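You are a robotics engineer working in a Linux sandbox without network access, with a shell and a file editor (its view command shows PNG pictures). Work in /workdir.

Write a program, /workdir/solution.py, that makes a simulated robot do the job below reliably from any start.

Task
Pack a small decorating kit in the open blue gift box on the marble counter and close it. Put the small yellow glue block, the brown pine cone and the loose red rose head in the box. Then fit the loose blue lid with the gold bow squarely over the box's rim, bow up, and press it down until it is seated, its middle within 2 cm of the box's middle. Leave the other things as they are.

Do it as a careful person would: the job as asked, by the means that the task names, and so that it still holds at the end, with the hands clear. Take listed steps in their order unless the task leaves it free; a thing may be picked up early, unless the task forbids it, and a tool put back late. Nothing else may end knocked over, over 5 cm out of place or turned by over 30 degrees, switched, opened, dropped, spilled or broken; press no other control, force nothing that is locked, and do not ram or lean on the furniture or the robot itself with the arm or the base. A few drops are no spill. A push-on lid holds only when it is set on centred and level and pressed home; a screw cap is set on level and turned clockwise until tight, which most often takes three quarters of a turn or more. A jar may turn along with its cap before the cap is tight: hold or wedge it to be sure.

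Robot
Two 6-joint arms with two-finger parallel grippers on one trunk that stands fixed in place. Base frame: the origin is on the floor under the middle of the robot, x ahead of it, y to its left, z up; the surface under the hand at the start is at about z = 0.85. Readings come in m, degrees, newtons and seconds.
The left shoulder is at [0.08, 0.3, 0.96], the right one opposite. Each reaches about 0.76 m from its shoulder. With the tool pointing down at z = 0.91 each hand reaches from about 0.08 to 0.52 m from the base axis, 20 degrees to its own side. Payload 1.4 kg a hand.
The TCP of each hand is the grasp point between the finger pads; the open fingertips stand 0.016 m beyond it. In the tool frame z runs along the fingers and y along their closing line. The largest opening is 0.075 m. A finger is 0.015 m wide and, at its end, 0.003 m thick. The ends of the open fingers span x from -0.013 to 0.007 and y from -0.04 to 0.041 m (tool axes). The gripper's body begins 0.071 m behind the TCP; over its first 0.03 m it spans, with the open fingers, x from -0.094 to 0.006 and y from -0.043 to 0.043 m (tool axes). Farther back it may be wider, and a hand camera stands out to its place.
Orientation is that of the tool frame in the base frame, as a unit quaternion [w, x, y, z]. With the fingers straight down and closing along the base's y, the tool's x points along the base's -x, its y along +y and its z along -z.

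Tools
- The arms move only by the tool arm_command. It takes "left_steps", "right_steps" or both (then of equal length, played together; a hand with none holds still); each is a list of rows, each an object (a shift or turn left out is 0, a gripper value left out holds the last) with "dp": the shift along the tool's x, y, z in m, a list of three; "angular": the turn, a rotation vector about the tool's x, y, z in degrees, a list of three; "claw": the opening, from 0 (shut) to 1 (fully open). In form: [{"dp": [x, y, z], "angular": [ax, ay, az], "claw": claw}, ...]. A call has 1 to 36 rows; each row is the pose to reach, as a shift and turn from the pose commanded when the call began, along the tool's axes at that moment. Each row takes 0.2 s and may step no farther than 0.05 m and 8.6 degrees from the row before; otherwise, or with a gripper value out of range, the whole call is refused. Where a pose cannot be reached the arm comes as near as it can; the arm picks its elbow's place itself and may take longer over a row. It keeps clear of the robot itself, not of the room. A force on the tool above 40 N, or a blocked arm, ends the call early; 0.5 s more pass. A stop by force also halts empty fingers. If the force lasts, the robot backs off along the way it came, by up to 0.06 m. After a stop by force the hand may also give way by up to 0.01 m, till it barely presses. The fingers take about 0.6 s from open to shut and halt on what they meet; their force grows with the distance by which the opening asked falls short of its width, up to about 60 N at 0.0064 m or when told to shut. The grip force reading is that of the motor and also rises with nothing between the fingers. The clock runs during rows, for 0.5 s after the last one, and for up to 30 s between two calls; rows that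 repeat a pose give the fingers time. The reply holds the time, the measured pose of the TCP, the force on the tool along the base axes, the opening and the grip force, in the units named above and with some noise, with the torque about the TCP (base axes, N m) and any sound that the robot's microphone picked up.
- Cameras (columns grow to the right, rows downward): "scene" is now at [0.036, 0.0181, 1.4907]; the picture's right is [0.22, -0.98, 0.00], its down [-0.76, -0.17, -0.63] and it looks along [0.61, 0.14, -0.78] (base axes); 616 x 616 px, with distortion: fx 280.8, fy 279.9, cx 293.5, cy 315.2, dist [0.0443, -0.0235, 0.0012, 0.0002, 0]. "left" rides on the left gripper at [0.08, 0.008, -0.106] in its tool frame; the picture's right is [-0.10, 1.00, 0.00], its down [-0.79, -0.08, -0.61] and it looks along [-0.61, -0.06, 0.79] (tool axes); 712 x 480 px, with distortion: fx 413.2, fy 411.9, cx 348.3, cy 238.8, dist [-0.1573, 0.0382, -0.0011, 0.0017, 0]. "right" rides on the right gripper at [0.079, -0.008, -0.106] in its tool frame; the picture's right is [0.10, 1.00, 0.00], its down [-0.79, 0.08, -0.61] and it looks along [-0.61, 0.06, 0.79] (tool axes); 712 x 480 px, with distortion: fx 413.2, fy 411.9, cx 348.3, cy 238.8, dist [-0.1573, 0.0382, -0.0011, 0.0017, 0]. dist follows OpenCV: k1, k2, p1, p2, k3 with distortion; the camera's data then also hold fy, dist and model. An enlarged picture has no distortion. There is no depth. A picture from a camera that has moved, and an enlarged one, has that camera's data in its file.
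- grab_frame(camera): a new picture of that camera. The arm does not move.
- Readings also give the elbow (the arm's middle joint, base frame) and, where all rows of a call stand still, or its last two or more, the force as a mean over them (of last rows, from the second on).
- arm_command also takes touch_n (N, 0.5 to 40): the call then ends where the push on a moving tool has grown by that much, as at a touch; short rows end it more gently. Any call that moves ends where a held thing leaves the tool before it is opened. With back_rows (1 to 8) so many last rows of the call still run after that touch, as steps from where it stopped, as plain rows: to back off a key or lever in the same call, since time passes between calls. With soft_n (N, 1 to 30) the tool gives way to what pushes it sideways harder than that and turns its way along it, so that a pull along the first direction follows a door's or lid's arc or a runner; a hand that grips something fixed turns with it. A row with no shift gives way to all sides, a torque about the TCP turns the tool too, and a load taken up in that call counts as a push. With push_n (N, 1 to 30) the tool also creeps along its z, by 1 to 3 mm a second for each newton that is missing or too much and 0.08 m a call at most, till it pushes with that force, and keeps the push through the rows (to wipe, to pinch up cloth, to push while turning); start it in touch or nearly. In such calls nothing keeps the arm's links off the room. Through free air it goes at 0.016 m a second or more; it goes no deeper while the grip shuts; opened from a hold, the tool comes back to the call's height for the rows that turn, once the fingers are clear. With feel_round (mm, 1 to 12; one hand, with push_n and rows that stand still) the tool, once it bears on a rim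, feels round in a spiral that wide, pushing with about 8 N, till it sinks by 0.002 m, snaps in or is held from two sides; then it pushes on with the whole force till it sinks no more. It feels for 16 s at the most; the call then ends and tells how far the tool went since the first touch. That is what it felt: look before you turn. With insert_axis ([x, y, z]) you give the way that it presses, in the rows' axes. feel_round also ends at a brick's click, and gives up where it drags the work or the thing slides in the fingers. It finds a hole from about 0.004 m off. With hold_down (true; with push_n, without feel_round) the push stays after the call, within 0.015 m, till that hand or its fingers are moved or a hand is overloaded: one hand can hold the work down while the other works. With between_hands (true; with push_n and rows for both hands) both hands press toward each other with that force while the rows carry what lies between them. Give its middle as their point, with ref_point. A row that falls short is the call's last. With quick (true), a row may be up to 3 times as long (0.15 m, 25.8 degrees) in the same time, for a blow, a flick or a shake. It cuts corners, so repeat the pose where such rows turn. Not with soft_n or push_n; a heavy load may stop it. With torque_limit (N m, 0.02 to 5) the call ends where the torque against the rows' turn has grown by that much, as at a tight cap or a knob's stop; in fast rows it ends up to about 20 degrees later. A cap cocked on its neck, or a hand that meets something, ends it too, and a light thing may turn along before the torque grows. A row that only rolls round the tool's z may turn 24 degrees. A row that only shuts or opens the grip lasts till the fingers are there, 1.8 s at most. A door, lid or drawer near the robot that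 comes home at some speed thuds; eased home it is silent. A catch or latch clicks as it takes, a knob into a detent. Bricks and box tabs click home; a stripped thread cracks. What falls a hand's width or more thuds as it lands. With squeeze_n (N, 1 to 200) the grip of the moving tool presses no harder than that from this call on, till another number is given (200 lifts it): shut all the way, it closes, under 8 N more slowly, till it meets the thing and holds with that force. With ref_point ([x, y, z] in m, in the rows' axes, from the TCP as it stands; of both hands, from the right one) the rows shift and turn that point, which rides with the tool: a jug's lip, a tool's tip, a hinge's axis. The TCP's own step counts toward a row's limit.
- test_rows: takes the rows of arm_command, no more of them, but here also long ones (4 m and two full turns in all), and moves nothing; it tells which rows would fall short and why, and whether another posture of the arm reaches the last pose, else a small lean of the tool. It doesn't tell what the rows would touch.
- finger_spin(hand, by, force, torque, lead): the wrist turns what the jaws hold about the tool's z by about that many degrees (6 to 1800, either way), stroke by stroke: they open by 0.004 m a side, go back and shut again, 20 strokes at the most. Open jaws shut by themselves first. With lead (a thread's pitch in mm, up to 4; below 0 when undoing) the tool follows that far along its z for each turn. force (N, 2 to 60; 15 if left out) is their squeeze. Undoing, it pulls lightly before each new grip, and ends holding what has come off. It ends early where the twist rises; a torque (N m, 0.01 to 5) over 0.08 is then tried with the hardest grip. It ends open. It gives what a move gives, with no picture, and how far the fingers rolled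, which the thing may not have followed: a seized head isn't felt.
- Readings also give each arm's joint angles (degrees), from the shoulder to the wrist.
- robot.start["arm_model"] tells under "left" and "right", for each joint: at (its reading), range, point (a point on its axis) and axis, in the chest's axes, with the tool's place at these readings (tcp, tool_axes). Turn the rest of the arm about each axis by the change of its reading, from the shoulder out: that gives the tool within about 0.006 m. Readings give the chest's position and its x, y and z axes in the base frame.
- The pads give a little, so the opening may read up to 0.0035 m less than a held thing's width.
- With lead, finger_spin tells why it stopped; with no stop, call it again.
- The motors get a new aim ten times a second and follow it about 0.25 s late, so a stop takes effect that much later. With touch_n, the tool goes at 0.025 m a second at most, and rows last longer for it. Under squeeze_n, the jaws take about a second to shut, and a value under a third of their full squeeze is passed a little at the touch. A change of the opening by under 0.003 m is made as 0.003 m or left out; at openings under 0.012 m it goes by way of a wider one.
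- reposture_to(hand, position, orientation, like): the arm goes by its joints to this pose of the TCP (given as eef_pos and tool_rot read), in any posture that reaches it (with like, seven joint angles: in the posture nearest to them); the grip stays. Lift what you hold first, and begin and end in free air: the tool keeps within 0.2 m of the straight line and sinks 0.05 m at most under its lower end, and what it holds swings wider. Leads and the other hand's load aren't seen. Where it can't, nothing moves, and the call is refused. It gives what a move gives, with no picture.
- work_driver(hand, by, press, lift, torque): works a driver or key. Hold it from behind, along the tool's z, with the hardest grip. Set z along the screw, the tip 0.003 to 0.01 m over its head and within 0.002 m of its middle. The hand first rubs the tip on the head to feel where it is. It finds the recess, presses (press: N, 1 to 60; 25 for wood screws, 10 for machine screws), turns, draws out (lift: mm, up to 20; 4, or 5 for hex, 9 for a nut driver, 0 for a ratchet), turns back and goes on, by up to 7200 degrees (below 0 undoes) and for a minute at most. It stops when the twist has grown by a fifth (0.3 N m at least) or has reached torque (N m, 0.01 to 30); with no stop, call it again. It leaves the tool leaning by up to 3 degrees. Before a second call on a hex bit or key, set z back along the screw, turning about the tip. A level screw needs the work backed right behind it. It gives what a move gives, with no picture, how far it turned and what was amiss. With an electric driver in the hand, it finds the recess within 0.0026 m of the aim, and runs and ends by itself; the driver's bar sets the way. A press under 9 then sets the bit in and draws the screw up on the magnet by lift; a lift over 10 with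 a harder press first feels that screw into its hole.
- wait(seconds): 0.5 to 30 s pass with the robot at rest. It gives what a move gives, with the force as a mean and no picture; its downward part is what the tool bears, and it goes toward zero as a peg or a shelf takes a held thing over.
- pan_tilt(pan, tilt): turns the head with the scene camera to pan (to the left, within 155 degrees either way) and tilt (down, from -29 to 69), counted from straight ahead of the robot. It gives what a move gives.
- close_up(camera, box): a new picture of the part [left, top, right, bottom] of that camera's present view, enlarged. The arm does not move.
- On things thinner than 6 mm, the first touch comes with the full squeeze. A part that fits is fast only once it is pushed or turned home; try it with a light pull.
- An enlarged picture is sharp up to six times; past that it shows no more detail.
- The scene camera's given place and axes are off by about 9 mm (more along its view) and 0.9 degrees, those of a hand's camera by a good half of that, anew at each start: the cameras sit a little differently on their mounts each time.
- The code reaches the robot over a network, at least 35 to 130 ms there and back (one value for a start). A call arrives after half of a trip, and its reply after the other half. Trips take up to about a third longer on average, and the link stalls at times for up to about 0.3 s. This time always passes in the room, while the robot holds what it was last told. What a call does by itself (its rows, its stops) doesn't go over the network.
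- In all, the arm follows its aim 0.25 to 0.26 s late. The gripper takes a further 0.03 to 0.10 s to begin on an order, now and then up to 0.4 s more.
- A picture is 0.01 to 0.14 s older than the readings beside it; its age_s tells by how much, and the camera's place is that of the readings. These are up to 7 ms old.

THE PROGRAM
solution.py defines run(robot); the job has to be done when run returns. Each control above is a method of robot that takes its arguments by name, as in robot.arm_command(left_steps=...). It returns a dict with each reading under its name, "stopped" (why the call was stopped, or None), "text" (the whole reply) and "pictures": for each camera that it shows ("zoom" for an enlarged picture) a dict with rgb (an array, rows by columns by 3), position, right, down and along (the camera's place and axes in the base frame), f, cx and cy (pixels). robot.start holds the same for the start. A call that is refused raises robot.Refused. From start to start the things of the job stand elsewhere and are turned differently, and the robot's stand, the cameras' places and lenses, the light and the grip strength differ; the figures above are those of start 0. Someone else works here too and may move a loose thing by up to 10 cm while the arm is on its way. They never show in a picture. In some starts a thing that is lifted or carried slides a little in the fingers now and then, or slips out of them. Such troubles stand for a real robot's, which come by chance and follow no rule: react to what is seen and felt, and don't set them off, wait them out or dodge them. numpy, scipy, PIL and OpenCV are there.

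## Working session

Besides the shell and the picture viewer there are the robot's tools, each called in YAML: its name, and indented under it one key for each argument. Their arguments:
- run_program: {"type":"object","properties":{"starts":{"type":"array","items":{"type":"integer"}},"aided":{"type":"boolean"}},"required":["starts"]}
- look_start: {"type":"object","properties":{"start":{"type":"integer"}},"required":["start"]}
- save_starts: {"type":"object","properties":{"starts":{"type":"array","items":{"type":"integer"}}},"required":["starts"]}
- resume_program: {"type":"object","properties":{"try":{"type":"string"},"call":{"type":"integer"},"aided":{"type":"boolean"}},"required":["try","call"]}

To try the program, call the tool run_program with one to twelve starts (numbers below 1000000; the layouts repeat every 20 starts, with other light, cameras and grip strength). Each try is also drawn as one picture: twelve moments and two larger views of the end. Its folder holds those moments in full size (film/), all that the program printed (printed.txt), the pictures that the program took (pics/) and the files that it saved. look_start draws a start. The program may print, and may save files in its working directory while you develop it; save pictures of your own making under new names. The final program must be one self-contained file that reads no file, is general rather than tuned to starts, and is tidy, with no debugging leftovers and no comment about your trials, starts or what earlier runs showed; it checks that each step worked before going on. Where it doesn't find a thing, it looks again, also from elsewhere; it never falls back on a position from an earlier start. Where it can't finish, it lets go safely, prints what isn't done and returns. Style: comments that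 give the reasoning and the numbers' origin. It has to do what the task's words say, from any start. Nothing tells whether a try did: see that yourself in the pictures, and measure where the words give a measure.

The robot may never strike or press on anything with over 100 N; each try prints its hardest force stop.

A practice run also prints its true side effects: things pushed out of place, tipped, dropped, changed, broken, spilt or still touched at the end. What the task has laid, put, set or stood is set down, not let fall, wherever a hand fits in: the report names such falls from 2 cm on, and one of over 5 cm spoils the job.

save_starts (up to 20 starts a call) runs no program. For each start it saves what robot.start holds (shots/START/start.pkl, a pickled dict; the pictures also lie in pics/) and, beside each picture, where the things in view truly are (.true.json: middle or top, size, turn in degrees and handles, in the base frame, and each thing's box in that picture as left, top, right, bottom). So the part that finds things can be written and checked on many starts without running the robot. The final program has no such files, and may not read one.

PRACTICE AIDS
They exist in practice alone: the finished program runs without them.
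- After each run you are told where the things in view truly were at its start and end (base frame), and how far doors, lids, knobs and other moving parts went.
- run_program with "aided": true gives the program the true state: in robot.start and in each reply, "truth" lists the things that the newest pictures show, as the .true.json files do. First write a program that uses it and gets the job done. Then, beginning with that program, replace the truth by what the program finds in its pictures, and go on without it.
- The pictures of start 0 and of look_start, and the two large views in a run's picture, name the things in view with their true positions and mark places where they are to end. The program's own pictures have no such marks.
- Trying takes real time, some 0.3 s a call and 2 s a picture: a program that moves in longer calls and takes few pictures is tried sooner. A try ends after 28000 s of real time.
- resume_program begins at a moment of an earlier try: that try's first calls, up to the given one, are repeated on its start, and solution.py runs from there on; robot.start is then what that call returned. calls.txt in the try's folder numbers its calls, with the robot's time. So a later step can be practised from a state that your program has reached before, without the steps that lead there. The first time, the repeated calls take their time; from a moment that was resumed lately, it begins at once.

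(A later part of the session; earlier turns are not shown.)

```bash
cd /workdir && cat src/d_vis.py
```

```text
# ---------------------------------------------------------------- pictures

def camera_pose(picture):
    """A picture's camera as the robot tells it (x right, y down, z along)."""
    axes = np.stack([picture["right"], picture["down"], picture["along"]], 1)
    return frame(Rotation.from_matrix(axes).as_matrix(), picture["position"])


class View:
    """A picture with its lens; `camera` gives the camera's pose under the present belief.

    Light and colour cast are judged against `marble`, the counter's colour in this camera.
    """

    def __init__(self, picture, camera, marble=None):
        self.rgb = cv2.GaussianBlur(np.float32(picture["rgb"])[..., :3], (0, 0), 0.8)
        self.focal = np.array([picture["f"], picture.get("fy", picture["f"])])
        self.centre = np.array([picture["cx"], picture["cy"]])
        self.lens = np.array(picture.get("dist", np.zeros(5)), float)
        self.camera, self.pose = camera, camera()
        self.cool = self.rgb[..., 2] - self.rgb[..., 0]
        self.hidden = np.zeros(self.cool.shape, np.float32)
        self.marble = self.counter_colour() if marble is None else marble

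    def project(self, points, pose=None):
        """Pixels of points; those behind or far beside the camera land outside the picture."""
        pose = self.pose if pose is None else pose
        local = (np.asarray(points) - pose[:3, 3]) @ pose[:3, :3]
        x, y = np.moveaxis(local[..., :2] / np.maximum(local[..., 2:], 1e-3), -1, 0)
        k1, k2, p1, p2 = self.lens[:4]
        r2 = np.minimum(x * x + y * y, 3.0)
        gain = 1 + k1 * r2 + k2 * r2 * r2
        bent = vectors(x * gain + 2 * p1 * x * y + p2 * (r2 + 2 * x * x),
                       y * gain + p1 * (r2 + 2 * y * y) + 2 * p2 * x * y)
        return np.clip(bent, -10, 10) * self.focal + self.centre

    def on_level(self, pixel, height):
        """Where the ray through a pixel meets a level plane."""
        flat = cv2.undistortPointsIter(np.reshape((pixel - self.centre) / self.focal, (1, 1, 2)),
                                       np.eye(3), self.lens, None, None, (3, 30, 1e-8))
        ray, eye = self.pose[:3, :3] @ np.r_[flat.ravel(), 1], self.pose[:3, 3]
        return eye + ray * (height - eye[2]) / min(ray[2], -1e-3)

    def eye_in(self, pose):
        return carry(inverse(pose), [self.pose[:3, 3]])[0]

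    def sample(self, layer, pixels, outside=0.0):
        pixels = np.asarray(pixels, np.float32)
        flat = pixels.reshape(-1, 2)
        padded = np.resize(flat, (-(-len(flat) // 512), 512, 2))     # OpenCV limits a map's sides
        values = cv2.remap(layer, padded, None, cv2.INTER_LINEAR,
                           borderMode=cv2.BORDER_CONSTANT, borderValue=outside)
        return values.ravel()[:len(flat)].reshape(pixels.shape[:-1])

    def hide(self, pieces):
        """Marks what convex pieces cover, with a few pixels to spare, as the hidden part."""
        mask = np.zeros(self.cool.shape, np.uint8)
        for piece in pieces:
            ahead = piece[(piece - self.pose[:3, 3]) @ self.pose[:3, 2] > 0.02]
            if len(ahead):
                cv2.fillConvexPoly(mask, cv2.convexHull(np.int32(self.project(ahead))), 1)
        self.hidden = np.float32(cv2.dilate(mask, np.ones((9, 9))))

    def counter_colour(self):
        """The median of the beige pixels on the counter; None if too little of it is in view."""
        pixels = self.project(vectors(*np.mgrid[0.46:0.8:0.01, -0.4:0.5:0.01], TABLE))
        red, green, blue = rgb = np.array([self.sample(self.rgb[..., k], pixels) for k in range(3)])
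        beige = (red > green) & (green > 1.12 * blue) & (red < 1.9 * blue) & (green > 70)
        return np.median(rgb[:, beige], 1) if beige.sum() > 150 else None

    def front_edge(self):
        """The x of the counter's front edge: one slab's thickness behind the dark slats under it."""
        xs, ys = np.arange(0.28, 0.6, 0.002), np.arange(-0.35, 0.3, 0.004)
        pixels = self.project(vectors(xs[:, None], ys, TABLE), self.camera())
        light = self.sample(self.rgb[..., 1], pixels)
        return xs[np.argmax(np.percentile(light, 75, axis=1) > 0.75 * self.marble[1])] + 0.022

    def colour(self, name):
        """How surely (0 to 1) each pixel has a colour. The ramps lie midway to the look-alikes."""
        marble = np.float32([160, 140, 110] if self.marble is None else self.marble)
        red, green, blue = np.moveaxis(np.log((self.rgb + 8) / (marble + 8)), -1, 0)
        if name == "blue":      # but not the teal of a tape dispenser
            return ramp(blue - red, 0.35, 0.6) * ramp(2 * green - red - blue, 0.25, 0.05)
        if name == "yellow":    # neither a leaf's green nor red; in deep shade it may be brown
            return (ramp((red + green) / 2 - blue, 0.1, 0.28) * ramp(red, -0.9, -0.4).clip(0.5)
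                    * ramp(abs(red - green - 0.12), 0.32, 0.22))
        if name == "brown":     # dark, warmer than the grey gripper, and not red
            return (ramp(green, -0.35, -0.7) * ramp(red - blue, -0.1, 0.12)
                    * ramp(red - green, 0.8, 0.55))
        return ramp(red - green, 0.55, 0.9) * ramp(red, -1.2, -0.8)


class Match:
    """The best match of a shape, turned in steps and slid up to `reach` metres from a pose.

    `score` is the share of the thing's colour in its outline less that in a band round it;
    `seen` is the share of the outline that is not hidden. `layer` holds the colour, centred on
    zero so that hidden pixels count neither way.
    """

    def __init__(self, view, layer, shape, pose, reach, step):
        self.score, self.seen, self.shape, self.pose = 0.0, 0.0, shape, pose
        middle = pose[:3, 3] + shape.high / 2 * pose[:3, 2]
        centre = view.project(middle)
        # The picture is resampled so that the thing spans 48 cells.
        cell = max(abs(view.project(carry(pose, shape.hull)) - centre).max(), 1) / 24
        slide = int(min(reach * view.focal[0] / norm(middle - view.pose[:3, 3]) / cell, 150)) + 1
        steps = np.arange(-32 - slide, 33 + slide) * cell
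        grid = centre + vectors(steps, steps[:, None])
        window = view.sample(layer, grid)
        if window.max() < 0.25:
            return
        for pose in pose @ frame(turn(2, np.arange(-shape.period / 2, shape.period / 2 + 1e-3, step))):
            inside = np.zeros((65, 65), np.uint8)
            for value, pieces in zip((1, 0), shape.patches(view.eye_in(pose))):
                for piece in pieces:
                    cells = (view.project(carry(pose, piece)) - centre) / cell + 32
                    cv2.fillConvexPoly(inside, cv2.convexHull(np.int32(16 * cells)), value, 8, 4)
            band = cv2.dilate(inside, np.ones((9, 9))) - inside
            kernel = np.float32(inside / max(inside.sum(), 1) - band / max(band.sum(), 1))
            _, score, _, (u, v) = cv2.minMaxLoc(cv2.matchTemplate(window, kernel, cv2.TM_CCORR))
            if score > self.score:
                covered = view.sample(view.hidden, grid[v:v + 65, u:u + 65][inside > 0], 1.0)
                self.score, self.seen, self.pixel = score, 1 - covered.mean(), grid[v + 32, u + 32]
                self.pose = shifted(pose, view.on_level(self.pixel, middle[2]) - middle)


def match_edges(view, thing, pose, reach):
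    """Looks up to `reach` pixels to either side of each model edge for the end of the blue.

    Gives the model points that found it, the pixels where, the normals, and how many were in view.
    """
    rows = thing.edges(view.eye_in(pose))
    rows = rows[view.sample(view.hidden, view.project(carry(pose, rows[:, :3])), 1.0) < 0.1]
    points, thin = rows[:, :3], ~rows[:, 6:].any(1)
    if not len(rows):
        return points, None, None, 0
    pixels, ahead, inward = (view.project(carry(pose, points + 0.001 * step))
                             for step in (0, rows[:, 3:6], rows[:, 6:]))
    tangents = (ahead - pixels) / (norm(ahead - pixels)[:, None] + 1e-9)
    normals = tangents[:, ::-1] * [1, -1]
    normals[np.sum(normals * (inward - pixels), 1) < 0] *= -1
    steps = np.arange(-reach - 4.5, reach + 4.6, 0.5)
    track = pixels[:, None] + steps[:, None] * normals[:, None]
    cool = sum(view.sample(view.cool, track + side * tangents[:, None], np.nan)
               for side in (-1.5, 0, 1.5)) / 3
    # A thin rim is a ridge over 4 pixels to either side, any other edge a step over 1.
    ridge = cool[:, 8:-8] - (cool[:, :-16] + cool[:, 16:]) / 2
    answer = np.nan_to_num(np.where(thin[:, None], ridge, cool[:, 10:-6] - cool[:, 6:-10]))
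    answer[view.sample(view.hidden, track[:, 8:-8], 1.0) > 0.1] = 0
    steps = steps[8:-8]
    best = np.argmax((answer * (1 - 0.4 * (steps / reach) ** 2))[:, 1:-1], 1) + 1
    before, peak, after = (answer[np.arange(len(best)), best + k] for k in (-1, 0, 1))
    good = (peak > 8) & (peak >= np.maximum(before, after))       # 8 levels: above the grain
    offset = steps[best] + 0.25 * (before - after) / np.minimum(before - 2 * peak + after, -1e-6)
    found = pixels + offset[:, None] * normals
    return points[good], found[good], normals[good], len(points)


class Fit:
    """The pose of the box or the lid, refined on its edges in a view.

    `share` is the part of the edges in view that the picture bears out, `count` their number,
    `weight` the information matrix of the pose (for nudged steps, at one pixel of noise).
    """

    def __init__(self, view, thing, pose, reach=14):
        guess, prior = pose, np.repeat([0.01, 0.05], 3) ** -2.0
        self.pose, self.share, self.count, self.weight = pose, 0.0, 0, np.zeros((6, 6))
        for width in (reach, 0.7 * reach, 0.5 * reach, max(reach / 3, 3), 3, 2, 2):
            points, found, normals, total = match_edges(view, thing, pose, width)
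            if len(points) < 12:
                return
            for _ in range(3):
                miss, slope = jacobian(lambda step: np.sum(
                    (view.project(carry(nudged(pose, step), points)) - found) * normals, 1), 6)
                trust = 1 / (1 + (3 * miss / width) ** 2) / max(width / 3, 1) ** 2
                weight = slope.T @ (slope * trust[:, None])
                pull = slope.T @ (trust * miss) + prior * difference(pose, guess)
                pose = nudged(pose, -np.linalg.solve(weight + np.diag(prior), pull))
        self.pose, self.weight = pose, weight
        self.count = int(np.sum(abs(miss) < 1))
        self.share = self.count / total


def fingertip(sign):
    """The corner of an open finger that its hand's camera sees as the tip, in tool axes."""
    return np.array([0.007, sign * (OPEN / 2 + 0.00125), 0.014])


def find_tip(view, tool, sign):
    """The pixel of an open fingertip, or None where something dark behind it spoils its outline."""
    tip, root = view.project(carry(tool, [fingertip(sign), [0, sign * (OPEN / 2 + 0.004), -0.035]]))
    light = view.rgb.mean(2) + 3 * np.maximum(view.cool + 5, 0)       # blue counts as light
    (u, v), (left, top) = np.int32(root), np.int32(tip) - 50
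    dark = np.percentile(light[v - 15:v + 15, u - 15:u + 15], 70)
    back = min(np.median(light[top:top + 40, left + 20:left + 80]), 3 * dark)
    mask = np.zeros(light.shape, np.uint8)
    window = np.s_[top:, min(left, u - 20):max(left + 100, u + 20)]
    mask[window] = light[window] < (dark + back) / 2
    labels = cv2.connectedComponents(cv2.morphologyEx(mask, cv2.MORPH_OPEN, np.ones((5, 5))))[1]
    if not labels[v, u] or back < 1.5 * dark:
        return None
    rows, columns = np.nonzero(labels == labels[v, u])
    below = rows - rows.min()
    widths = np.array([np.sum(below == k) for k in (5, 15, 30)])
    if np.any(abs(widths - [12.5, 21.5, 33.5]) > [3, 4, 6]):          # the taper of a clean tip
        return None
    return np.array([columns[below < 8].mean(), rows.min()])
```

```bash
cd /workdir && cat src/e_arm.py src/g_eyes.py
```

```text
# ---------------------------------------------------------------- moving an arm

class Trouble(Exception):
    """A step did not work; the message says what was seen or felt."""


class Arm:
    """One arm. Its methods take true poses; the joints' offsets and friction are hidden here."""

    # Friction lets each joint lag this far behind its command, either way.
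    PLAY = np.array([0.18, 0.65, 0.48, 0.35, 0.27, 0.27]) * DEGREE

    # The joints' stiffness in N m a radian, from their lag under a known load.
    STIFFNESS = np.array([80, 80, 80, 10, 10, 10])

    # Fingers that are shut this far hold nothing: the thinnest load, the bow's knot, reads 15 mm.
    EMPTY = 0.01

    def __init__(self, robot, side, belief):
        self.robot, self.side, self.belief = robot, side, belief
        self.link = Linkage(robot.start, side)
        self.take(robot.start)
        self.command, self.play, self.bias = self.read, np.zeros(6), np.zeros(6)
        self.eye = inverse(self.read) @ camera_pose(robot.start["pictures"][side])
        self.load, self.marble, self.tips = None, None, {-1: [], 1: []}
        # The spreads cover the errors that the robot's description gives.
        belief.reset(side, np.r_[np.array([1, 1.5, 1.5, 3, 2.5, 2.5]) * DEGREE, [0.004] * 3])
        belief.reset(side + " eye", np.repeat([0.004, 0.4 * DEGREE], 3))

    def take(self, reply):
        rot = Rotation.from_quat(np.roll(reply[self.side + "_tool_rot"], -1)).as_matrix()
        self.read = frame(rot, reply[self.side + "_eef_pos"])
        self.width = reply[self.side + "_width"]

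    def pose(self, posture):
        """The true tool pose at a posture as the motors read it."""
        error = self.belief[self.side]
        return shifted(self.link.pose(posture + error[:6]), error[6:])

    def posture(self, pose):
        """The posture that the motors read at a true tool pose."""
        error = self.belief[self.side]
        return self.link.posture(shifted(pose, -error[6:])) - error[:6]

    @property
    def tool(self):
        return self.pose(self.link.posture(self.read))

    @property
    def mount(self):
        return nudged(self.eye, self.belief[self.side + " eye"])

    def pieces(self):
        """The hand and the arm as convex pieces in the base frame."""
        tool, joints = self.tool, self.link.joints(self.link.posture(self.read))
        ball = block(*[(-LINK_RADIUS, LINK_RADIUS)] * 3)
        return ([carry(tool, piece) for piece in finger_pieces(self.width) + [BODY]],
                [carry(tool, piece) for piece in (MOTOR, STALK, CAMERA)]
                + [np.r_[first + ball, last + ball] for first, last in zip(joints, joints[1:])])

    def view(self, picture=None):
        """A picture from the hand's camera. The first ones also show where that really sits."""
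        picture = picture or self.robot.grab_frame(camera=self.side)["pictures"][self.side]
        posture = self.link.posture(camera_pose(picture) @ inverse(self.eye))
        view = View(picture, lambda: self.pose(posture) @ self.mount, self.marble)
        self.marble = view.marble
        for sign, found in self.tips.items():
            if self.width > OPEN - 0.001 and len(found) < 2:
                pixel = find_tip(view, self.pose(posture), sign)
                found += [] if pixel is None else [pixel]
                if len(found) == 2 and norm(found[0] - found[1]) > 2:    # one of them is wrong
                    del found[0]
                elif len(found) == 2:
                    self.belief.learn(lambda: view.project(fingertip(sign), self.mount) - pixel, 5)
        return view

    def send(self, commands, claw=None, **options):
        """Plays commanded poses as rows. Gives the reason if the robot stopped early."""
        # A row may step 0.05 m and 8.6 degrees at most, so longer steps are split.
        marks = np.r_[[self.command], commands]
        steps = difference(marks[1:], marks[:-1])
        sizes = np.maximum(norm(steps[:, :3]) / 0.048, norm(steps[:, 3:]) / (8 * DEGREE))
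        commands = np.concatenate([between(first, last, int(size) + 2)[1:]
                                   for first, last, size in zip(marks, marks[1:], sizes)])
        for first in range(0, len(commands), 36):
            part = commands[first:first + 36]
            rows = [{"dp": step[:3].tolist(), "angular": np.degrees(step[3:]).tolist()}
                    for step in difference(inverse(self.command) @ part, np.eye(4))]
            if claw is not None:
                rows[0]["claw"] = claw
            reply = self.robot.arm_command(**{self.side + "_steps": rows}, **options)
            self.reply = reply  #DEV
            self.take(reply)
            self.command = part[-1]
            if reply["stopped"] or "out of reach" in reply["text"]:
                # The robot has then set the command to where the tool is.
                self.command, self.play = self.read, np.zeros(6)
                return reply["stopped"] or "a pose was out of reach"
        return None

    def move(self, poses, pace=0.03, gain=0.25, **options):
        """Goes through poses, about `pace` metres a row, easing in and out.

        A joint that reverses gets its play added to the command, so the tool stays on the way.
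        Of the lag at the end, the share `gain` corrects later moves: it is partly sag and partly
        chance, and where the tool may touch something it tells nothing.
        """
        marks = np.r_[[self.link.posture(self.read)], self.posture(np.reshape(poses, (-1, 4, 4)))]
        way = self.link.pose(marks)
        steps = difference(way[1:], way[:-1])
        at = np.r_[0, np.cumsum(np.maximum(norm(steps[:, :3]) / pace, norm(steps[:, 3:]) / 0.1))]
        eased = at[-1] * (1 - np.cos(np.linspace(0, np.pi, int(1.5 * at[-1]) + 3))) / 2
        postures = np.stack([np.interp(eased, at, joint) for joint in marks.T], 1)
        plays = [self.play]
        for step in np.diff(postures, axis=0):
            plays.append(np.clip(plays[-1] + 6 * step, -self.PLAY, self.PLAY))
        commands = self.link.pose((postures + plays + self.bias)[1:])
        self.play = plays[-1]
        stopped = self.send(np.r_[commands, commands[-1:]], **options)
        now = self.link.posture(self.read)
        if gain and not stopped:
            # A joint that hardly moved may be anywhere within its play.
            lag = self.link.posture(self.command) - now - self.bias
            self.play = np.where(abs(now - marks[0]) > DEGREE, self.play,
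                                 np.clip(lag, -self.PLAY, self.PLAY))
            self.bias = np.clip(self.bias + gain * (lag - self.play), -2 * DEGREE, 2 * DEGREE)
        # The joints' offsets drift a little with the posture.
        self.belief.loosen(self.side, np.sqrt(abs(now - marks[0]).max())
                           * np.r_[[0.25 * DEGREE] * 6, [0.0008] * 3])
        return stopped

    def go(self, poses, pace=0.03, **options):
        """A move that has to get through, and with the load if there is one."""
        stopped = self.move(poses, pace, **options)
        if stopped:
            raise Trouble(f"the {self.side} arm {stopped.split(';')[0]}")
        if self.load and self.width < self.EMPTY:
            raise Trouble(f"the {self.load.name} has left the fingers")

    def settle(self, goal, within=0.0015):
        for _ in range(4):
            error = difference(goal, self.tool)
            if norm(error[:3]) + 0.03 * norm(error[3:]) < within:
                break
            self.go(goal, gain=0.8)

    def press(self, pose, force):
        """Pushes straight down at a pose; a force of 0 ends the push.

        The wrist is eight times softer than the arm, so a command that merely lay deeper would
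        push aslant. Each joint is instead commanded ahead by its own share of the load.
        """
        posture = self.posture(pose)
        torque = -force * jacobian(lambda step: self.pose(posture + step)[2, 3], 6)[1]
        self.play = np.sign(torque) * self.PLAY
        goal = posture + self.bias + self.play + torque / self.STIFFNESS
        now = self.link.posture(self.command)
        count = int(abs(goal - now).max() / (2 * DEGREE)) + 2
        self.send(self.link.pose(np.linspace(now, goal, count + 1)[np.r_[1:count + 1, count, count]]))

    def open(self, width=OPEN):
        self.send(np.array([self.command] * 2), claw=min(width / OPEN, 1.0))

    def shut(self, squeeze):
        """Closes until the fingers have come to rest."""
        for _ in range(4):
            before = self.width
            self.send(np.array([self.command] * 3), claw=0.0, squeeze_n=squeeze)
            if abs(self.width - before) < 0.001:
                break

    @property
    def held(self):
        """The load's pose in the tool's axes."""
        return inverse(self.tool) @ self.load.pose if self.load else None

    def hold(self, thing, held):
        self.load = thing
        thing.free(self.tool @ held, 0.003, self)

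    def release(self, width):
        """Opens the fingers, and gives the thing that was their load."""
        thing, self.load = self.load, None
        thing.free(thing.pose, 0.005)
        self.open(width)
        return thing


# ---------------------------------------------------------------- keeping track of the things

class Eyes:
    """Takes pictures, finds the things in them and passes what they show to the belief."""

    def __init__(self, robot, belief, arms, things):
        self.robot, self.belief, self.arms, self.things = robot, belief, arms, things
        self.box = things[0]
        self.whole, self.marble = None, None
        # The spreads cover the error of the scene camera's mount, as the robot's description has it.
        belief.reset("head", np.r_[0.006, 0.006, 0.009, [0.6 * DEGREE] * 3])

    def head_view(self, picture):
        told = camera_pose(picture)
        view = View(picture, lambda: told @ nudged(np.eye(4), self.belief["head"]), self.marble)
        self.marble = view.marble
        return view

    def wide(self):
        self.whole = self.head_view(self.robot.grab_frame(camera="scene")["pictures"]["scene"])
        if self.marble is None:
            raise Trouble("the marble counter is not in view")
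        return self.whole

    @property
    def edge(self):
        return self.whole.front_edge()

    def close(self, point, radius=0.125):
        """An enlarged scene picture of what lies round a point."""
        view, pose = self.whole, self.whole.camera()
        half = radius * view.focal[0] / norm(point - pose[:3, 3])
        size = np.array(view.cool.shape[::-1])
        centre = np.clip(view.project(point, pose), half + 1, size - half - 1)
        box = np.int32(np.r_[centre - half, centre + half]).tolist()
        return self.head_view(self.robot.close_up(camera="scene", box=box)["pictures"]["zoom"])

    def at_box(self, thing):
        """Whether a thing is believed to be in, on or over the box."""
        return (thing is not self.box and thing.anchor is not None and self.box.anchor is not None
                and self.box.contains(thing.middle))

    def layer(self, view, thing, anywhere=False):
        """Hides what stands before a thing in a view, and gives the layer of its colour."""
        view.pose = view.camera()
        eye, pieces = view.pose[:3, 3], []
        for arm in self.arms:
            gripper, rest = arm.pieces()
            own = norm(eye - arm.tool[:3, 3]) < 0.16
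            pieces += gripper if own else gripper + rest
        for other in self.things:
            if other is thing or other.anchor is None:
                continue
            walls, trimmings = other.patches(view.eye_in(other.pose))
            if anywhere:
                before = [other.hull] + trimmings
            elif other is self.box and thing.pose[2, 3] > TABLE + 0.05:
                before = []
            elif other is self.box and self.at_box(thing):
                before = walls
            elif other.packed or norm(other.middle - eye) < norm(thing.middle - eye):
                before = [other.hull] + trimmings
            else:
                before = []
            # Packed items are much smaller than the box and the lid, and lie behind their edges.
            if not (thing.edges and other.packed and not other.edges):
                pieces += [carry(other.pose, piece) for piece in before]
        view.hide(pieces)
        return (view.colour(thing.colour) - 0.5) * (1 - view.hidden)

    def match(self, view, thing, reach):
        """The best match of any way in which a thing may lie; None if it is too poor."""
        layer, matches = self.layer(view, thing), []
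        for shape in [thing.shape] if thing.holder else thing.shapes:
            # The outline changes with the place, so the wide search is followed by a narrow one.
            rough = Match(view, layer, shape, thing.pose, reach, 10 * DEGREE)
            matches.append(Match(view, layer, shape, rough.pose, 0.015, 4 * DEGREE))
        say("  match", thing.name, [(round(m.score, 2), round(m.seen, 2)) for m in matches])  #DEV
        # From some sides two ways look alike, so a new one has to be clearly better.
        best = max(matches, key=lambda match: match.score + 0.08 * (match.shape is thing.shape))
        on_counter = thing.holder or best.pose[0, 3] > self.edge - 0.01
        return best if best.seen > 0.4 and best.score > 0.5 * best.seen and on_counter else None

    def sight(self, view, thing, reach=0.11):
        """Looks for a thing within `reach` of where it should be, and learns from it if it is there."""
        before = thing.pose
        resting = not thing.holder and before[2, 3] < TABLE + 0.01
        measure = self.by_edges if thing.edges else self.by_outline
        miss, pose = measure(view, thing, reach)
        if not miss:
            return False
        if not self.belief.learn(miss, 6):
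            # Too far off to be an error of the cameras: the thing has been moved, or has slid.
            say("  MOVED", thing.name, (pose[:3, 3] - before[:3, 3]) * 1000, miss())  #DEV
            if resting:
                thing.stand(pose, height=before[2, 3])
            else:
                thing.free(pose if thing.edges else before, 0.01, thing.holder)
            if not self.belief.learn(miss, 12):
                return False
            if thing is self.box:
                for item in self.things[2:]:
                    if item.packed:
                        item.stand(thing.pose @ inverse(before) @ item.pose, 0.01, TABLE + BOX_FLOOR)
        say("  saw", thing.name, thing.pose[:3, 3] * 1000, round(np.degrees(yaw_of(thing.pose)), 1), "moved", (thing.pose - before)[:3, 3] * 1000, "miss", miss())  #DEV
        return True

    def by_outline(self, view, item, reach):
        """The measurement that an item's outline gives, and the pose that it suggests."""
        match = self.match(view, item, reach)
        if not match:
            return None, None
        if match.shape is not item.shape:
            say("  SHAPE", type(match.shape).__name__)  #DEV
            item.shape = match.shape
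            item.stand(match.pose, height=item.pose[2, 3])
        # An outline gives the middle to about 1.5 mm, less well where part of it is hidden.
        spread = 0.0015 * view.focal[0] / norm(item.middle - view.pose[:3, 3]) / match.seen**3

        def miss():
            turned = wrapped(yaw_of(item.pose) - yaw_of(match.pose), min(item.period or np.pi, np.pi))
            return np.r_[(view.project(item.middle, view.camera()) - match.pixel) / spread,
                         bool(item.period and not item.holder) * turned / (5 * DEGREE)]

        return miss, match.pose

    def by_edges(self, view, thing, reach):
        """The same from the edges of the box or the lid, if enough of them show."""
        self.layer(view, thing)
        if view.eye_in(thing.pose)[2] < thing.high + 0.03:
            return None, None            # seen edge-on, its outline says too little
        match = None if thing.holder else self.match(view, thing, reach)
        fit = max((Fit(view, thing, match.pose if match else thing.pose, pixels) for pixels in (20, 8)),
                  key=lambda fit: fit.count)
        say("  fit", thing.name, round(fit.share, 2), fit.count)  #DEV
        # From above, the box shows too little blue for a match; then most of its edges must fit.
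        if fit.count < 20 or fit.share < (0.45 if match or thing.holder else 0.7):
            return None, None
        # Neighbouring edge points err alike, so they count as 0.5 px; the model itself is good
        # to 0.3 mm, 0.2 degrees and, as to the distance that its size gives, 0.3 per cent.
        floor = np.diag(np.repeat([0.0003, 0.2 * DEGREE], 3) ** 2)
        ray = 0.003 * (fit.pose - view.pose)[:3, 3]
        floor[:3, :3] += np.outer(ray, ray)
        cov = 0.25 * np.linalg.inv(fit.weight + 1e-3 * np.eye(6)) + floor
        root, taken = np.linalg.inv(np.linalg.cholesky(cov)), view.pose
        # Of the turns that look alike, the one nearest to the belief is meant.
        off = yaw_of(inverse(fit.pose) @ thing.pose)
        pose = fit.pose @ frame(turn(2, off - wrapped(off, thing.period)))
        return lambda: root @ difference(taken @ inverse(view.camera()) @ thing.pose, pose), pose

    def search(self, view, thing, at_box=True):
        """Looks for a thing all over the part of the counter within reach, and then at the box.

        If it is not found, the belief about it stays.
        """
        layer = self.layer(view, thing, anywhere=True)
        edge = self.edge
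        grid = product(edge + np.arange(0.04, 0.4, 0.08), np.arange(-0.44, 0.53, 0.08))
        matches = [Match(view, layer, shape, standing(x, y, 0), 0.05, 10 * DEGREE)
                   for (x, y), shape in product(grid, thing.shapes)]
        matches = sorted((match for match in matches if match.pose[0, 3] > edge - 0.01),
                         key=lambda match: -match.score)
        say("  search", thing.name, [(round(m.score, 2), (m.pose[:2, 3] * 1000).round().tolist()) for m in matches[:3]])  #DEV
        guesses = []
        for match in matches:
            if match.score > 0.35 and all(norm((match.pose - guess)[:2, 3]) > 0.03 for guess in guesses):
                guesses.append(match.pose)
        del guesses[3:]
        if at_box and thing is not self.box and self.box.anchor is not None:
            guesses.append(shifted(self.box.pose, thing.on_box * UP))
        before = None if thing.anchor is None else thing.pose
        for guess in guesses:
            if guess[2, 3] > TABLE + 0.01:
                thing.free(guess, 0.01)
            else:
                thing.stand(guess, height=guess[2, 3])
            near = self.close(thing.middle) if view is self.whole else view
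            if self.sight(near, thing, 0.06) and (at_box or not self.at_box(thing)):
                return True
        if guesses and before is None:
            thing.anchor = None
        elif guesses:
            thing.stand(before, 0.01, before[2, 3])
        return False
```

```bash
cd /workdir && cat src/f_plan.py
```

```text
# ---------------------------------------------------------------- planning

FINGER_POINTS = wire(finger_pieces(0.002), 0.015)
BODY_POINTS = wire([BODY], 0.02)
OUTER_POINTS = wire([MOTOR, STALK, CAMERA], 0.025)
RISE = 0.125        # a way up from a grip is this high, which takes a load over the box's rim
WAY = np.array([0, 0.1, 0.22, 0.36, 0.5, 0.65, 0.8, 1])


def away(link, poses, amount, lift, back, side, lean):
    """Poses moved up, back toward the arm's base and sideways, and leant outward, by an amount."""
    outward = turn(2, link.bearing(poses[..., :3, 3]))
    shift = outward @ vectors(-back * amount, side * amount, lift * amount)[..., None]
    rot = outward @ turn(1, -lean * amount) @ np.swapaxes(outward, -1, -2)
    return frame(rot @ poses[..., :3, :3], poses[..., :3, 3] + shift[..., 0])


def way_up(link, pose, back, side, lean):
    """The way from a grip into free air, for one grip or many.

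    It begins square to the closing line, so that the fingers slide past what lies between them.
    """
    pose = pose[..., None, :, :]
    way = away(link, pose, WAY, RISE, *(np.asarray(part)[..., None] for part in (back, side, lean)))
    closing = pose[..., :3, 1]
    across = np.sum((way - pose)[..., :3, 3] * closing, -1) * ramp(WAY, 0.7, 0.25)
    return shifted(way, -across[..., None] * closing)


def in_sight(cameras, box, points):
    """Which points a hand's camera sees past the box's walls, for one pose of it or many."""
    x, y, z = np.moveaxis(carry(inverse(cameras), points), -1, 0)
    framed = (abs(x) < 0.7 * z) & (-0.45 * z < y) & (y < -0.1 * z)       # clear of the fingers
    return framed & past_walls(cameras[..., :3, 3], box, points)


def past_walls(eyes, box, points):
    """Whether the lines from low points up to an eye cross none of the box's walls."""
    points, eyes = carry(inverse(box.pose), points), carry(inverse(box.pose), eyes[..., None, :])
    to_rim = (eyes - points) * (BOX_HIGH - points[:, 2:]) / (eyes - points)[..., 2:]
    inside = [abs(points + share * to_rim)[..., :2].max(-1) < BOX_HALF for share in (0, 0.3, 0.6, 1)]
    return np.all(inside, 0) | ~np.any(inside, 0)


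class Planner:
    """Chooses poses and ways for an arm, among the things as they are now believed to stand.

    Costs are about 1 for a mild drawback; one over FAILS means a touch or a pose out of reach.
    """

    FAILS = 12

    def __init__(self, arm, things, area, edge):
        self.arm, self.link, self.edge = arm, arm.link, edge
        self.solids = {}
        self.waiting = sum(not thing.packed for thing in things if not thing.edges) - 1
        for thing in things:
            if thing.anchor is not None and not thing.holder:
                top = carry(thing.pose, thing.hull)[:, 2].max()
                self.solids[thing.name] = (thing.pose, thing.half, thing.corner, top)
                if thing.name == Lid.name:
                    self.solids["bow"] = (thing.pose, [0.015, 0.043], 0.01, top + 0.023)
        # The other things on the counter are not modelled. They stand round the area where the
        # job's things were seen, so all that lies 0.11 m beyond or beside it counts as 0.1 m high.
        (_, right), (far, left) = area
        for name, place in (("far", (far + 0.61, 0)), ("right", (0.85, right - 0.61)),
                            ("left", (0.85, left + 0.65))):
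            self.solids[name] = (standing(*place, 0), [0.5, 0.5], 0.0, TABLE + 0.1)
        # Within that area the counter is sure to be there to set something down on.
        self.spots = [(edge + 0.08, max(far, edge + 0.15)), (right, left), (-np.pi, np.pi)]

    def gap(self, points, skip=(), inside=False):
        """The least distance of points from the solids; with `inside`, the box is hollow.

        The counter's height is known far better than the rest, so it gets 8 mm of credit.
        """
        x, y, z = np.moveaxis(np.float32(points), -1, 0)
        gap = z - np.float32(TABLE + inside * BOX_FLOOR - 0.008)
        for name, (pose, half, corner, top) in self.solids.items():
            hollow = inside and name == Box.name
            if name in skip:
                continue
            near = z < top + 0.03
            if not hollow:
                size = norm(half) + 0.03
                near &= (abs(x - float(pose[0, 3])) < size) & (abs(y - float(pose[1, 3])) < size)
            local = np.c_[x[near] - pose[0, 3], y[near] - pose[1, 3]] @ turn(2, yaw_of(pose))[:2, :2]
            u, v = (abs(local) - half + corner).T
            flat = np.where((u > 0) & (v > 0), np.hypot(u, v), np.maximum(u, v)) - corner
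            flat, over = -flat - BOX_WALL if hollow else flat, z[near] - top
            gap[near] = np.minimum(gap[near], np.where(
                (flat > 0) & (over > 0), np.hypot(flat, over), np.maximum(flat, over)))
        return gap.min(-1)

    def strain(self, way, width, load=None, held=None, skip=(), inside=False, wanted=0.012):
        """The cost of each pose on ways, for coming near things or the ends of the arm's range.

        `held` is the pose of the load in the tool's axes; `skip` names solids that may be touched.
        """
        spread = np.sign(FINGER_POINTS) * [0, 0.5, 0]
        fingers = FINGER_POINTS + spread * (np.asarray(width)[..., None, None, None] - 0.002)
        postures = self.arm.posture(way)
        gaps = [self.gap(carry(way, fingers), skip, inside),
                self.gap(carry(way, BODY_POINTS), skip, inside),
                self.gap(carry(way, OUTER_POINTS)),
                self.gap(self.link.joints(postures)[..., 2:, :] - LINK_RADIUS * UP)]
        risk = 0
        if load:
            places = way @ held[..., None, :, :]
            gaps.append(self.gap(carry(places, load.bulk), skip, inside))
            # A load that is lost has to stay on the counter, and may roll about as far as it fell.
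            reach = np.clip(places[..., 2, 3] - TABLE + 0.02, 0, 0.12)
            risk = 3 * np.square(np.maximum(self.edge + reach - places[..., 0, 3], 0) / 0.1)
        # Either square is 9 where nothing is left to spare.
        return (np.square(3 * np.maximum(1 - np.min(gaps, 0) / wanted, 0))
                + np.square(3 * np.maximum(1 - self.link.room(postures) / 0.015, 0)) + risk)

    def route(self, goal):
        """A way from the tool to a goal: straight in the joints, with a hump where one is needed."""
        arm, along_way = self.arm, np.linspace(0, 1, 17)
        first, last = arm.posture(arm.tool), arm.posture(goal)
        straight = arm.pose(first + (1 - np.cos(np.pi * along_way))[:, None] / 2 * (last - first))
        hump = np.sin(np.pi * along_way)

        def ways(lift, back, lean):
            return away(self.link, straight, hump, lift[:, None], back[:, None], 0, lean[:, None])

        def cost(lift, back, lean):
            strain = self.strain(ways(lift, back, lean), arm.width, arm.load, arm.held, wanted=0.025)
            # The ends are given, so only what is worse than they are counts.
            allowed = np.maximum(strain[:, :1] * (1 - along_way) ** 4, strain[:, -1:] * along_way ** 4)
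            return np.maximum(strain - allowed, 0).max(1) + 5 * (lift + abs(back)) + abs(lean)

        if cost(*np.zeros((3, 1)))[0] < 0.3:
            return straight
        best, least = cheapest(cost, [(0, 0.15), (-0.06, 0.12), (-0.3, 0.6)], 10)
        if least > self.FAILS:
            raise Trouble(f"the {arm.side} arm has no free way")
        return ways(*best[:, None])[0]

    def lookout(self, point, slant):
        """A pose from which the hand's camera sees a point past the fingers.

        The hand is turned by about `slant` from the arm's plane.
        """
        def poses(turned, pitch, bank, distance):
            rot = pointing(self.link.bearing(point) + turned, pitch, bank)
            return frame(rot, point - (rot @ vectors(-0.033, 0, distance)[..., None])[..., 0])

        def cost(turned, pitch, bank, distance):
            strain = self.strain(poses(turned, pitch, bank, distance)[:, None], OPEN, wanted=0.04)
            return (strain[:, 0] + 4 * ((turned - slant) ** 2 + (pitch - 0.25) ** 2 + bank ** 2)
                    + 10 * distance)

        return poses(*cheapest(cost, [(-1.3, 1.3), (-0.3, 1.1), (-0.6, 0.6), (0.14, 0.25)], 20)[0])

    def peek(self, box, points):
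        """The pose from which the hand's camera sees most of some points in and round the box."""
        def poses(turned, pitch, bank, *shift):
            rot = pointing(self.link.bearing(box.middle) + turned, pitch, bank)
            return frame(rot, box.middle + vectors(*shift))

        def cost(*values):
            tools = poses(*values)
            unseen = 1 - in_sight(tools @ self.arm.mount, box, points).mean(1)
            return self.strain(tools[:, None], OPEN, wanted=0.03)[:, 0] + 10 * unseen

        ranges = [(-2.2, 2.2), (-0.5, 1.1), (-0.9, 0.9), (-0.1, 0.15), (-0.15, 0.15), (0.07, 0.25)]
        return poses(*cheapest(cost, ranges, 40)[0])

    # A way up is chosen by how far it goes back and sideways, and how much the hand leans out.
    WAY_RANGES = [(-0.02, 0.11), (-0.04, 0.04), (-0.1, 0.35)]

    def way_out(self):
        """The way up into free air from where the hand is."""
        arm, box = self.arm, self.solids.get(Box.name)
        inside = bool(box) and abs((inverse(box[0]) @ arm.tool)[:2, 3]).max() < BOX_HALF

        def cost(back, side, lean):
            strain = self.strain(way_up(self.link, arm.tool, back, side, lean), arm.width, arm.load,
                                 arm.held, inside=inside)
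            return strain.mean(1) + 30 * (side**2 + back**2) + 3 * lean**2

        ranges = [(-0.08, 0.11), (-0.05, 0.05), (-0.2, 0.5)]
        return way_up(self.link, arm.tool, *cheapest(cost, ranges, 15)[0])

    def set_down(self, wanted):
        """The way up from a free spot on the counter, near a wanted point, for the hand's load."""
        load, held = self.arm.load, self.arm.held

        def ways(x, y, yaw, *way):
            return way_up(self.link, standing(x, y, yaw) @ inverse(held), *way)

        def cost(x, y, yaw, back, side, lean):
            way = ways(x, y, yaw, back, side, lean)
            return (self.strain(way, OPEN, load, held, wanted=0.03).max(1) + 3 * lean**2
                    + 20 * np.hypot(x - wanted[0], y - wanted[1]) + 100 * (side**2 + back**2))

        return ways(*cheapest(cost, self.spots + self.WAY_RANGES, 30)[0])

    def picks(self, item, turned, pitch, bank, width, back, side, lean):
        """Ways up from grips on an item, and their costs."""
        heading = self.link.bearing(item.middle) + turned
        if item.period:
            heading = heading - wrapped(heading - yaw_of(item.pose), min(item.period, np.pi))
        rot = pointing(heading, pitch, bank)
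        # The middle of the pads goes to the item's waist, if the tips then clear the counter.
        point = np.r_[item.middle[:2], item.pose[2, 3] + item.waist] - rot @ [-0.003, 0, 0.004]
        tips = (rot[:, 2] * [0.006, 1, 0.016]).T
        lowest = point[:, 2] - abs(tips[0]) - abs(tips[1]) * width / 2 + tips[2]
        raised = np.maximum(item.pose[2, 3] + 0.004 - lowest, 0)
        way = way_up(self.link, frame(rot, point + raised[:, None] * UP), back, side, lean)
        cost = (self.strain(way, width, skip=[item.name]).max(1) + 0.4 * (turned**2 + pitch**2)
                + 0.5 * (bank / item.bank) ** 2 + (raised / 0.008) ** 2 + ((OPEN - width) / 0.015) ** 2
                + 100 * (side**2 + (back - RISE * np.sin(pitch)) ** 2) + 3 * lean**2)
        return way, cost

    def drops(self, item, box, held, u, v, turned, tip, bank, fall, back, side, lean):
        """Ways up from places in the box for an item with a given hold, and their costs."""
        upright = np.swapaxes(held[..., :3, :3], -1, -2)       # the tool, if the item stands
        heading = np.arctan2(upright[..., 1, 1], upright[..., 0, 1]) - np.pi / 2
        rot = (turn(2, self.link.bearing(box.middle) + turned) @ turn(0, bank) @ turn(1, -tip)
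               @ turn(2, -heading))
        sunk = (item.hull @ rot[:, 2].T).min(0)
        place = carry(box.pose, vectors(u, v, BOX_FLOOR + fall - sunk))
        way = way_up(self.link, frame(rot, place) @ inverse(held), back, side, lean)
        # The places farthest from the shoulder are filled first: they get shut in later.
        nearness = norm(box.middle[:2] - self.link.base[:2]) + 0.05 - norm(
            place[:, :2] - self.link.base[:2])
        cost = (self.strain(way, item.width + 0.008, item, held, [item.name], True, 0.008).max(1)
                + self.waiting * (10 * nearness + 40 * (0.06 - np.hypot(u, v))) + 0.2 * turned**2
                + (tip**2 + bank**2) / item.lean**2 + 3 * lean**2 + 50 * (side**2 + back**2))
        # A fall of 20 mm no longer counts as setting down; 12 mm leaves room for error.
        return way, cost + (fall / 0.006) ** 2 + (np.maximum(fall - 0.012, 0) / 0.003) ** 2

    def drop_ranges(self, item):
        return [(-0.042, 0.042), (-0.042, 0.042), (-1.9, 1.9), (-item.lean, 2 * item.lean),
                (-item.lean, item.lean), (0, 0.025)] + self.WAY_RANGES

    def pick(self, item, box):
        """A grip that also lets the item into the box: both costs, its own, its way up and opening."""
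        ranges = [(-1.9, 1.9), (-0.3, 0.95), (-item.bank, item.bank),
                  (2 * item.half[1] + 0.012, OPEN)] + self.WAY_RANGES

        def cost(*values):
            way, taking = self.picks(item, *values[:7])
            return taking + self.drops(item, box, inverse(way[:, 0]) @ item.pose, *values[7:])[1]

        best, least = cheapest_of_three(cost, ranges + self.drop_ranges(item), 80, 9)
        way, taking = self.picks(item, *best[:7, None])
        return least, taking[0], way[0], best[3]

    def drop(self, item, box, blocked):
        """The way up from the best place in the box for the item in the hand, and its cost.

        `blocked` lists places, in the box's frame, where the hand did not get down.
        """
        held = self.arm.held

        def cost(u, v, *values):
            return (self.drops(item, box, held, u, v, *values)[1]
                    + sum(10 * ramp(np.hypot(u - x, v - y), 0.025, 0) for x, y in blocked))

        best, least = cheapest_of_three(cost, self.drop_ranges(item), 50, 2)
        self.last = best  #DEV
        return self.drops(item, box, held, *best[:, None])[0][0], least

    def bow_ways(self, lid, places, grips):
        """The cost of coming straight down to places of the lid, with grips on its bow."""
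        on_box = [Box.name] if places[0, 2, 3] > TABLE + 0.03 else []
        way = shifted((places @ grips)[:, None], np.array([0, HOVER / 2, HOVER])[:, None] * UP)
        return self.strain(way, OPEN, lid, inverse(grips), [lid.name, "bow"] + on_box).max(1)

    def lid_move(self, lid, source, target, pitch, end, twist):
        """The cost of taking the lid from one place to another.

        The open fingers may come down with a twist, since the lid turns to them as they shut.
        """
        grips = bow_grip(pitch, end)
        source = source @ frame(turn(2, twist))
        return (self.bow_ways(lid, source, grips)
                + self.strain((source @ grips @ STAND_OFF)[:, None], OPEN)[:, 0]
                + self.bow_ways(lid, target, grips) + 2 * pitch**2 + 8 * twist**2)

    def closing(self, lid, box, source, quarter, *grip):
        """The cost of taking the lid onto the box, which the hook pushes 1 cm farther away."""
        outward = turn(2, self.link.bearing(box.middle))[:, 0]
        return self.lid_move(lid, source, shifted(seat(box, quarter), 0.01 * outward), *grip)

    GRIP_RANGES = [(0.1, 1.1), (-0.49, 1.49), (-0.75, 0.75)]
    CLOSING_RANGES = [(-0.49, 3.49)] + GRIP_RANGES


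HOVER = 0.05            # height over its seat from which the lid comes down: 2 cm over the rim
STAND_OFF = frame(pos=(0, 0, -0.06))    # from here the hand's camera sees the whole lid


def bow_grip(pitch, end):
    """Tool poses on the bow's knot in the lid's frame, from either end of the bow.

    The pads close across the ribbon of the loops, and the tips stay 2.5 mm over the lid's top.
    """
    rot = pointing(BOW_SKEW + (np.round(end) - 0.5) * np.pi, pitch)
    point = -rot @ [-0.003, 0, 0.006]
    point[..., 2] = LID_HIGH + 0.0025 + 0.016 * np.cos(pitch) + 0.005 * np.sin(pitch)
    return frame(rot, point)


def seat(box, quarter):
    """The pose of the seated lid, for a number of quarter turns."""
    return box.pose @ frame(turn(2, np.round(quarter) * np.pi / 2), LID_SEAT * UP)


def hook(seated, toward):
    """The lid's way onto the box, from above its seat, with the corner nearest to a point first.

    Coming straight down would need the lid within 1.5 mm. So it comes tilted by 9 degrees and
    6 mm wide, till that corner hangs 8 mm under the rim while the next ones are 7 mm over it.
    It then moves in until the skirt has pushed the light box 4 mm along, which squares the two,
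    and keeps it pushed while it is levelled. This forgives 6 mm of error every way.
    """
    out = np.r_[np.sign(carry(inverse(seated), [toward])[0, :2]), 0]
    corner, rim = LID_HALF * out, BOX_HIGH - LID_SEAT
    # Tilt in degrees, the corner's offset outward, and its height over the rim.
    stages = [(9, 0.006, 0.012), (9, 0.006, -0.008), (9, -0.0056, -0.008), (5, -0.0066, -0.013),
              (1, -0.0076, -0.017), (0, -0.007, -0.022), (0, -0.007, -rim)]
    steps = [np.r_[offset * out + (rim + height) * UP, tilt * DEGREE * np.cross(UP, out) / norm(out)]
             for tilt, offset, height in stages]
    return seated @ nudged(frame(pos=corner), steps) @ frame(pos=-corner)
```

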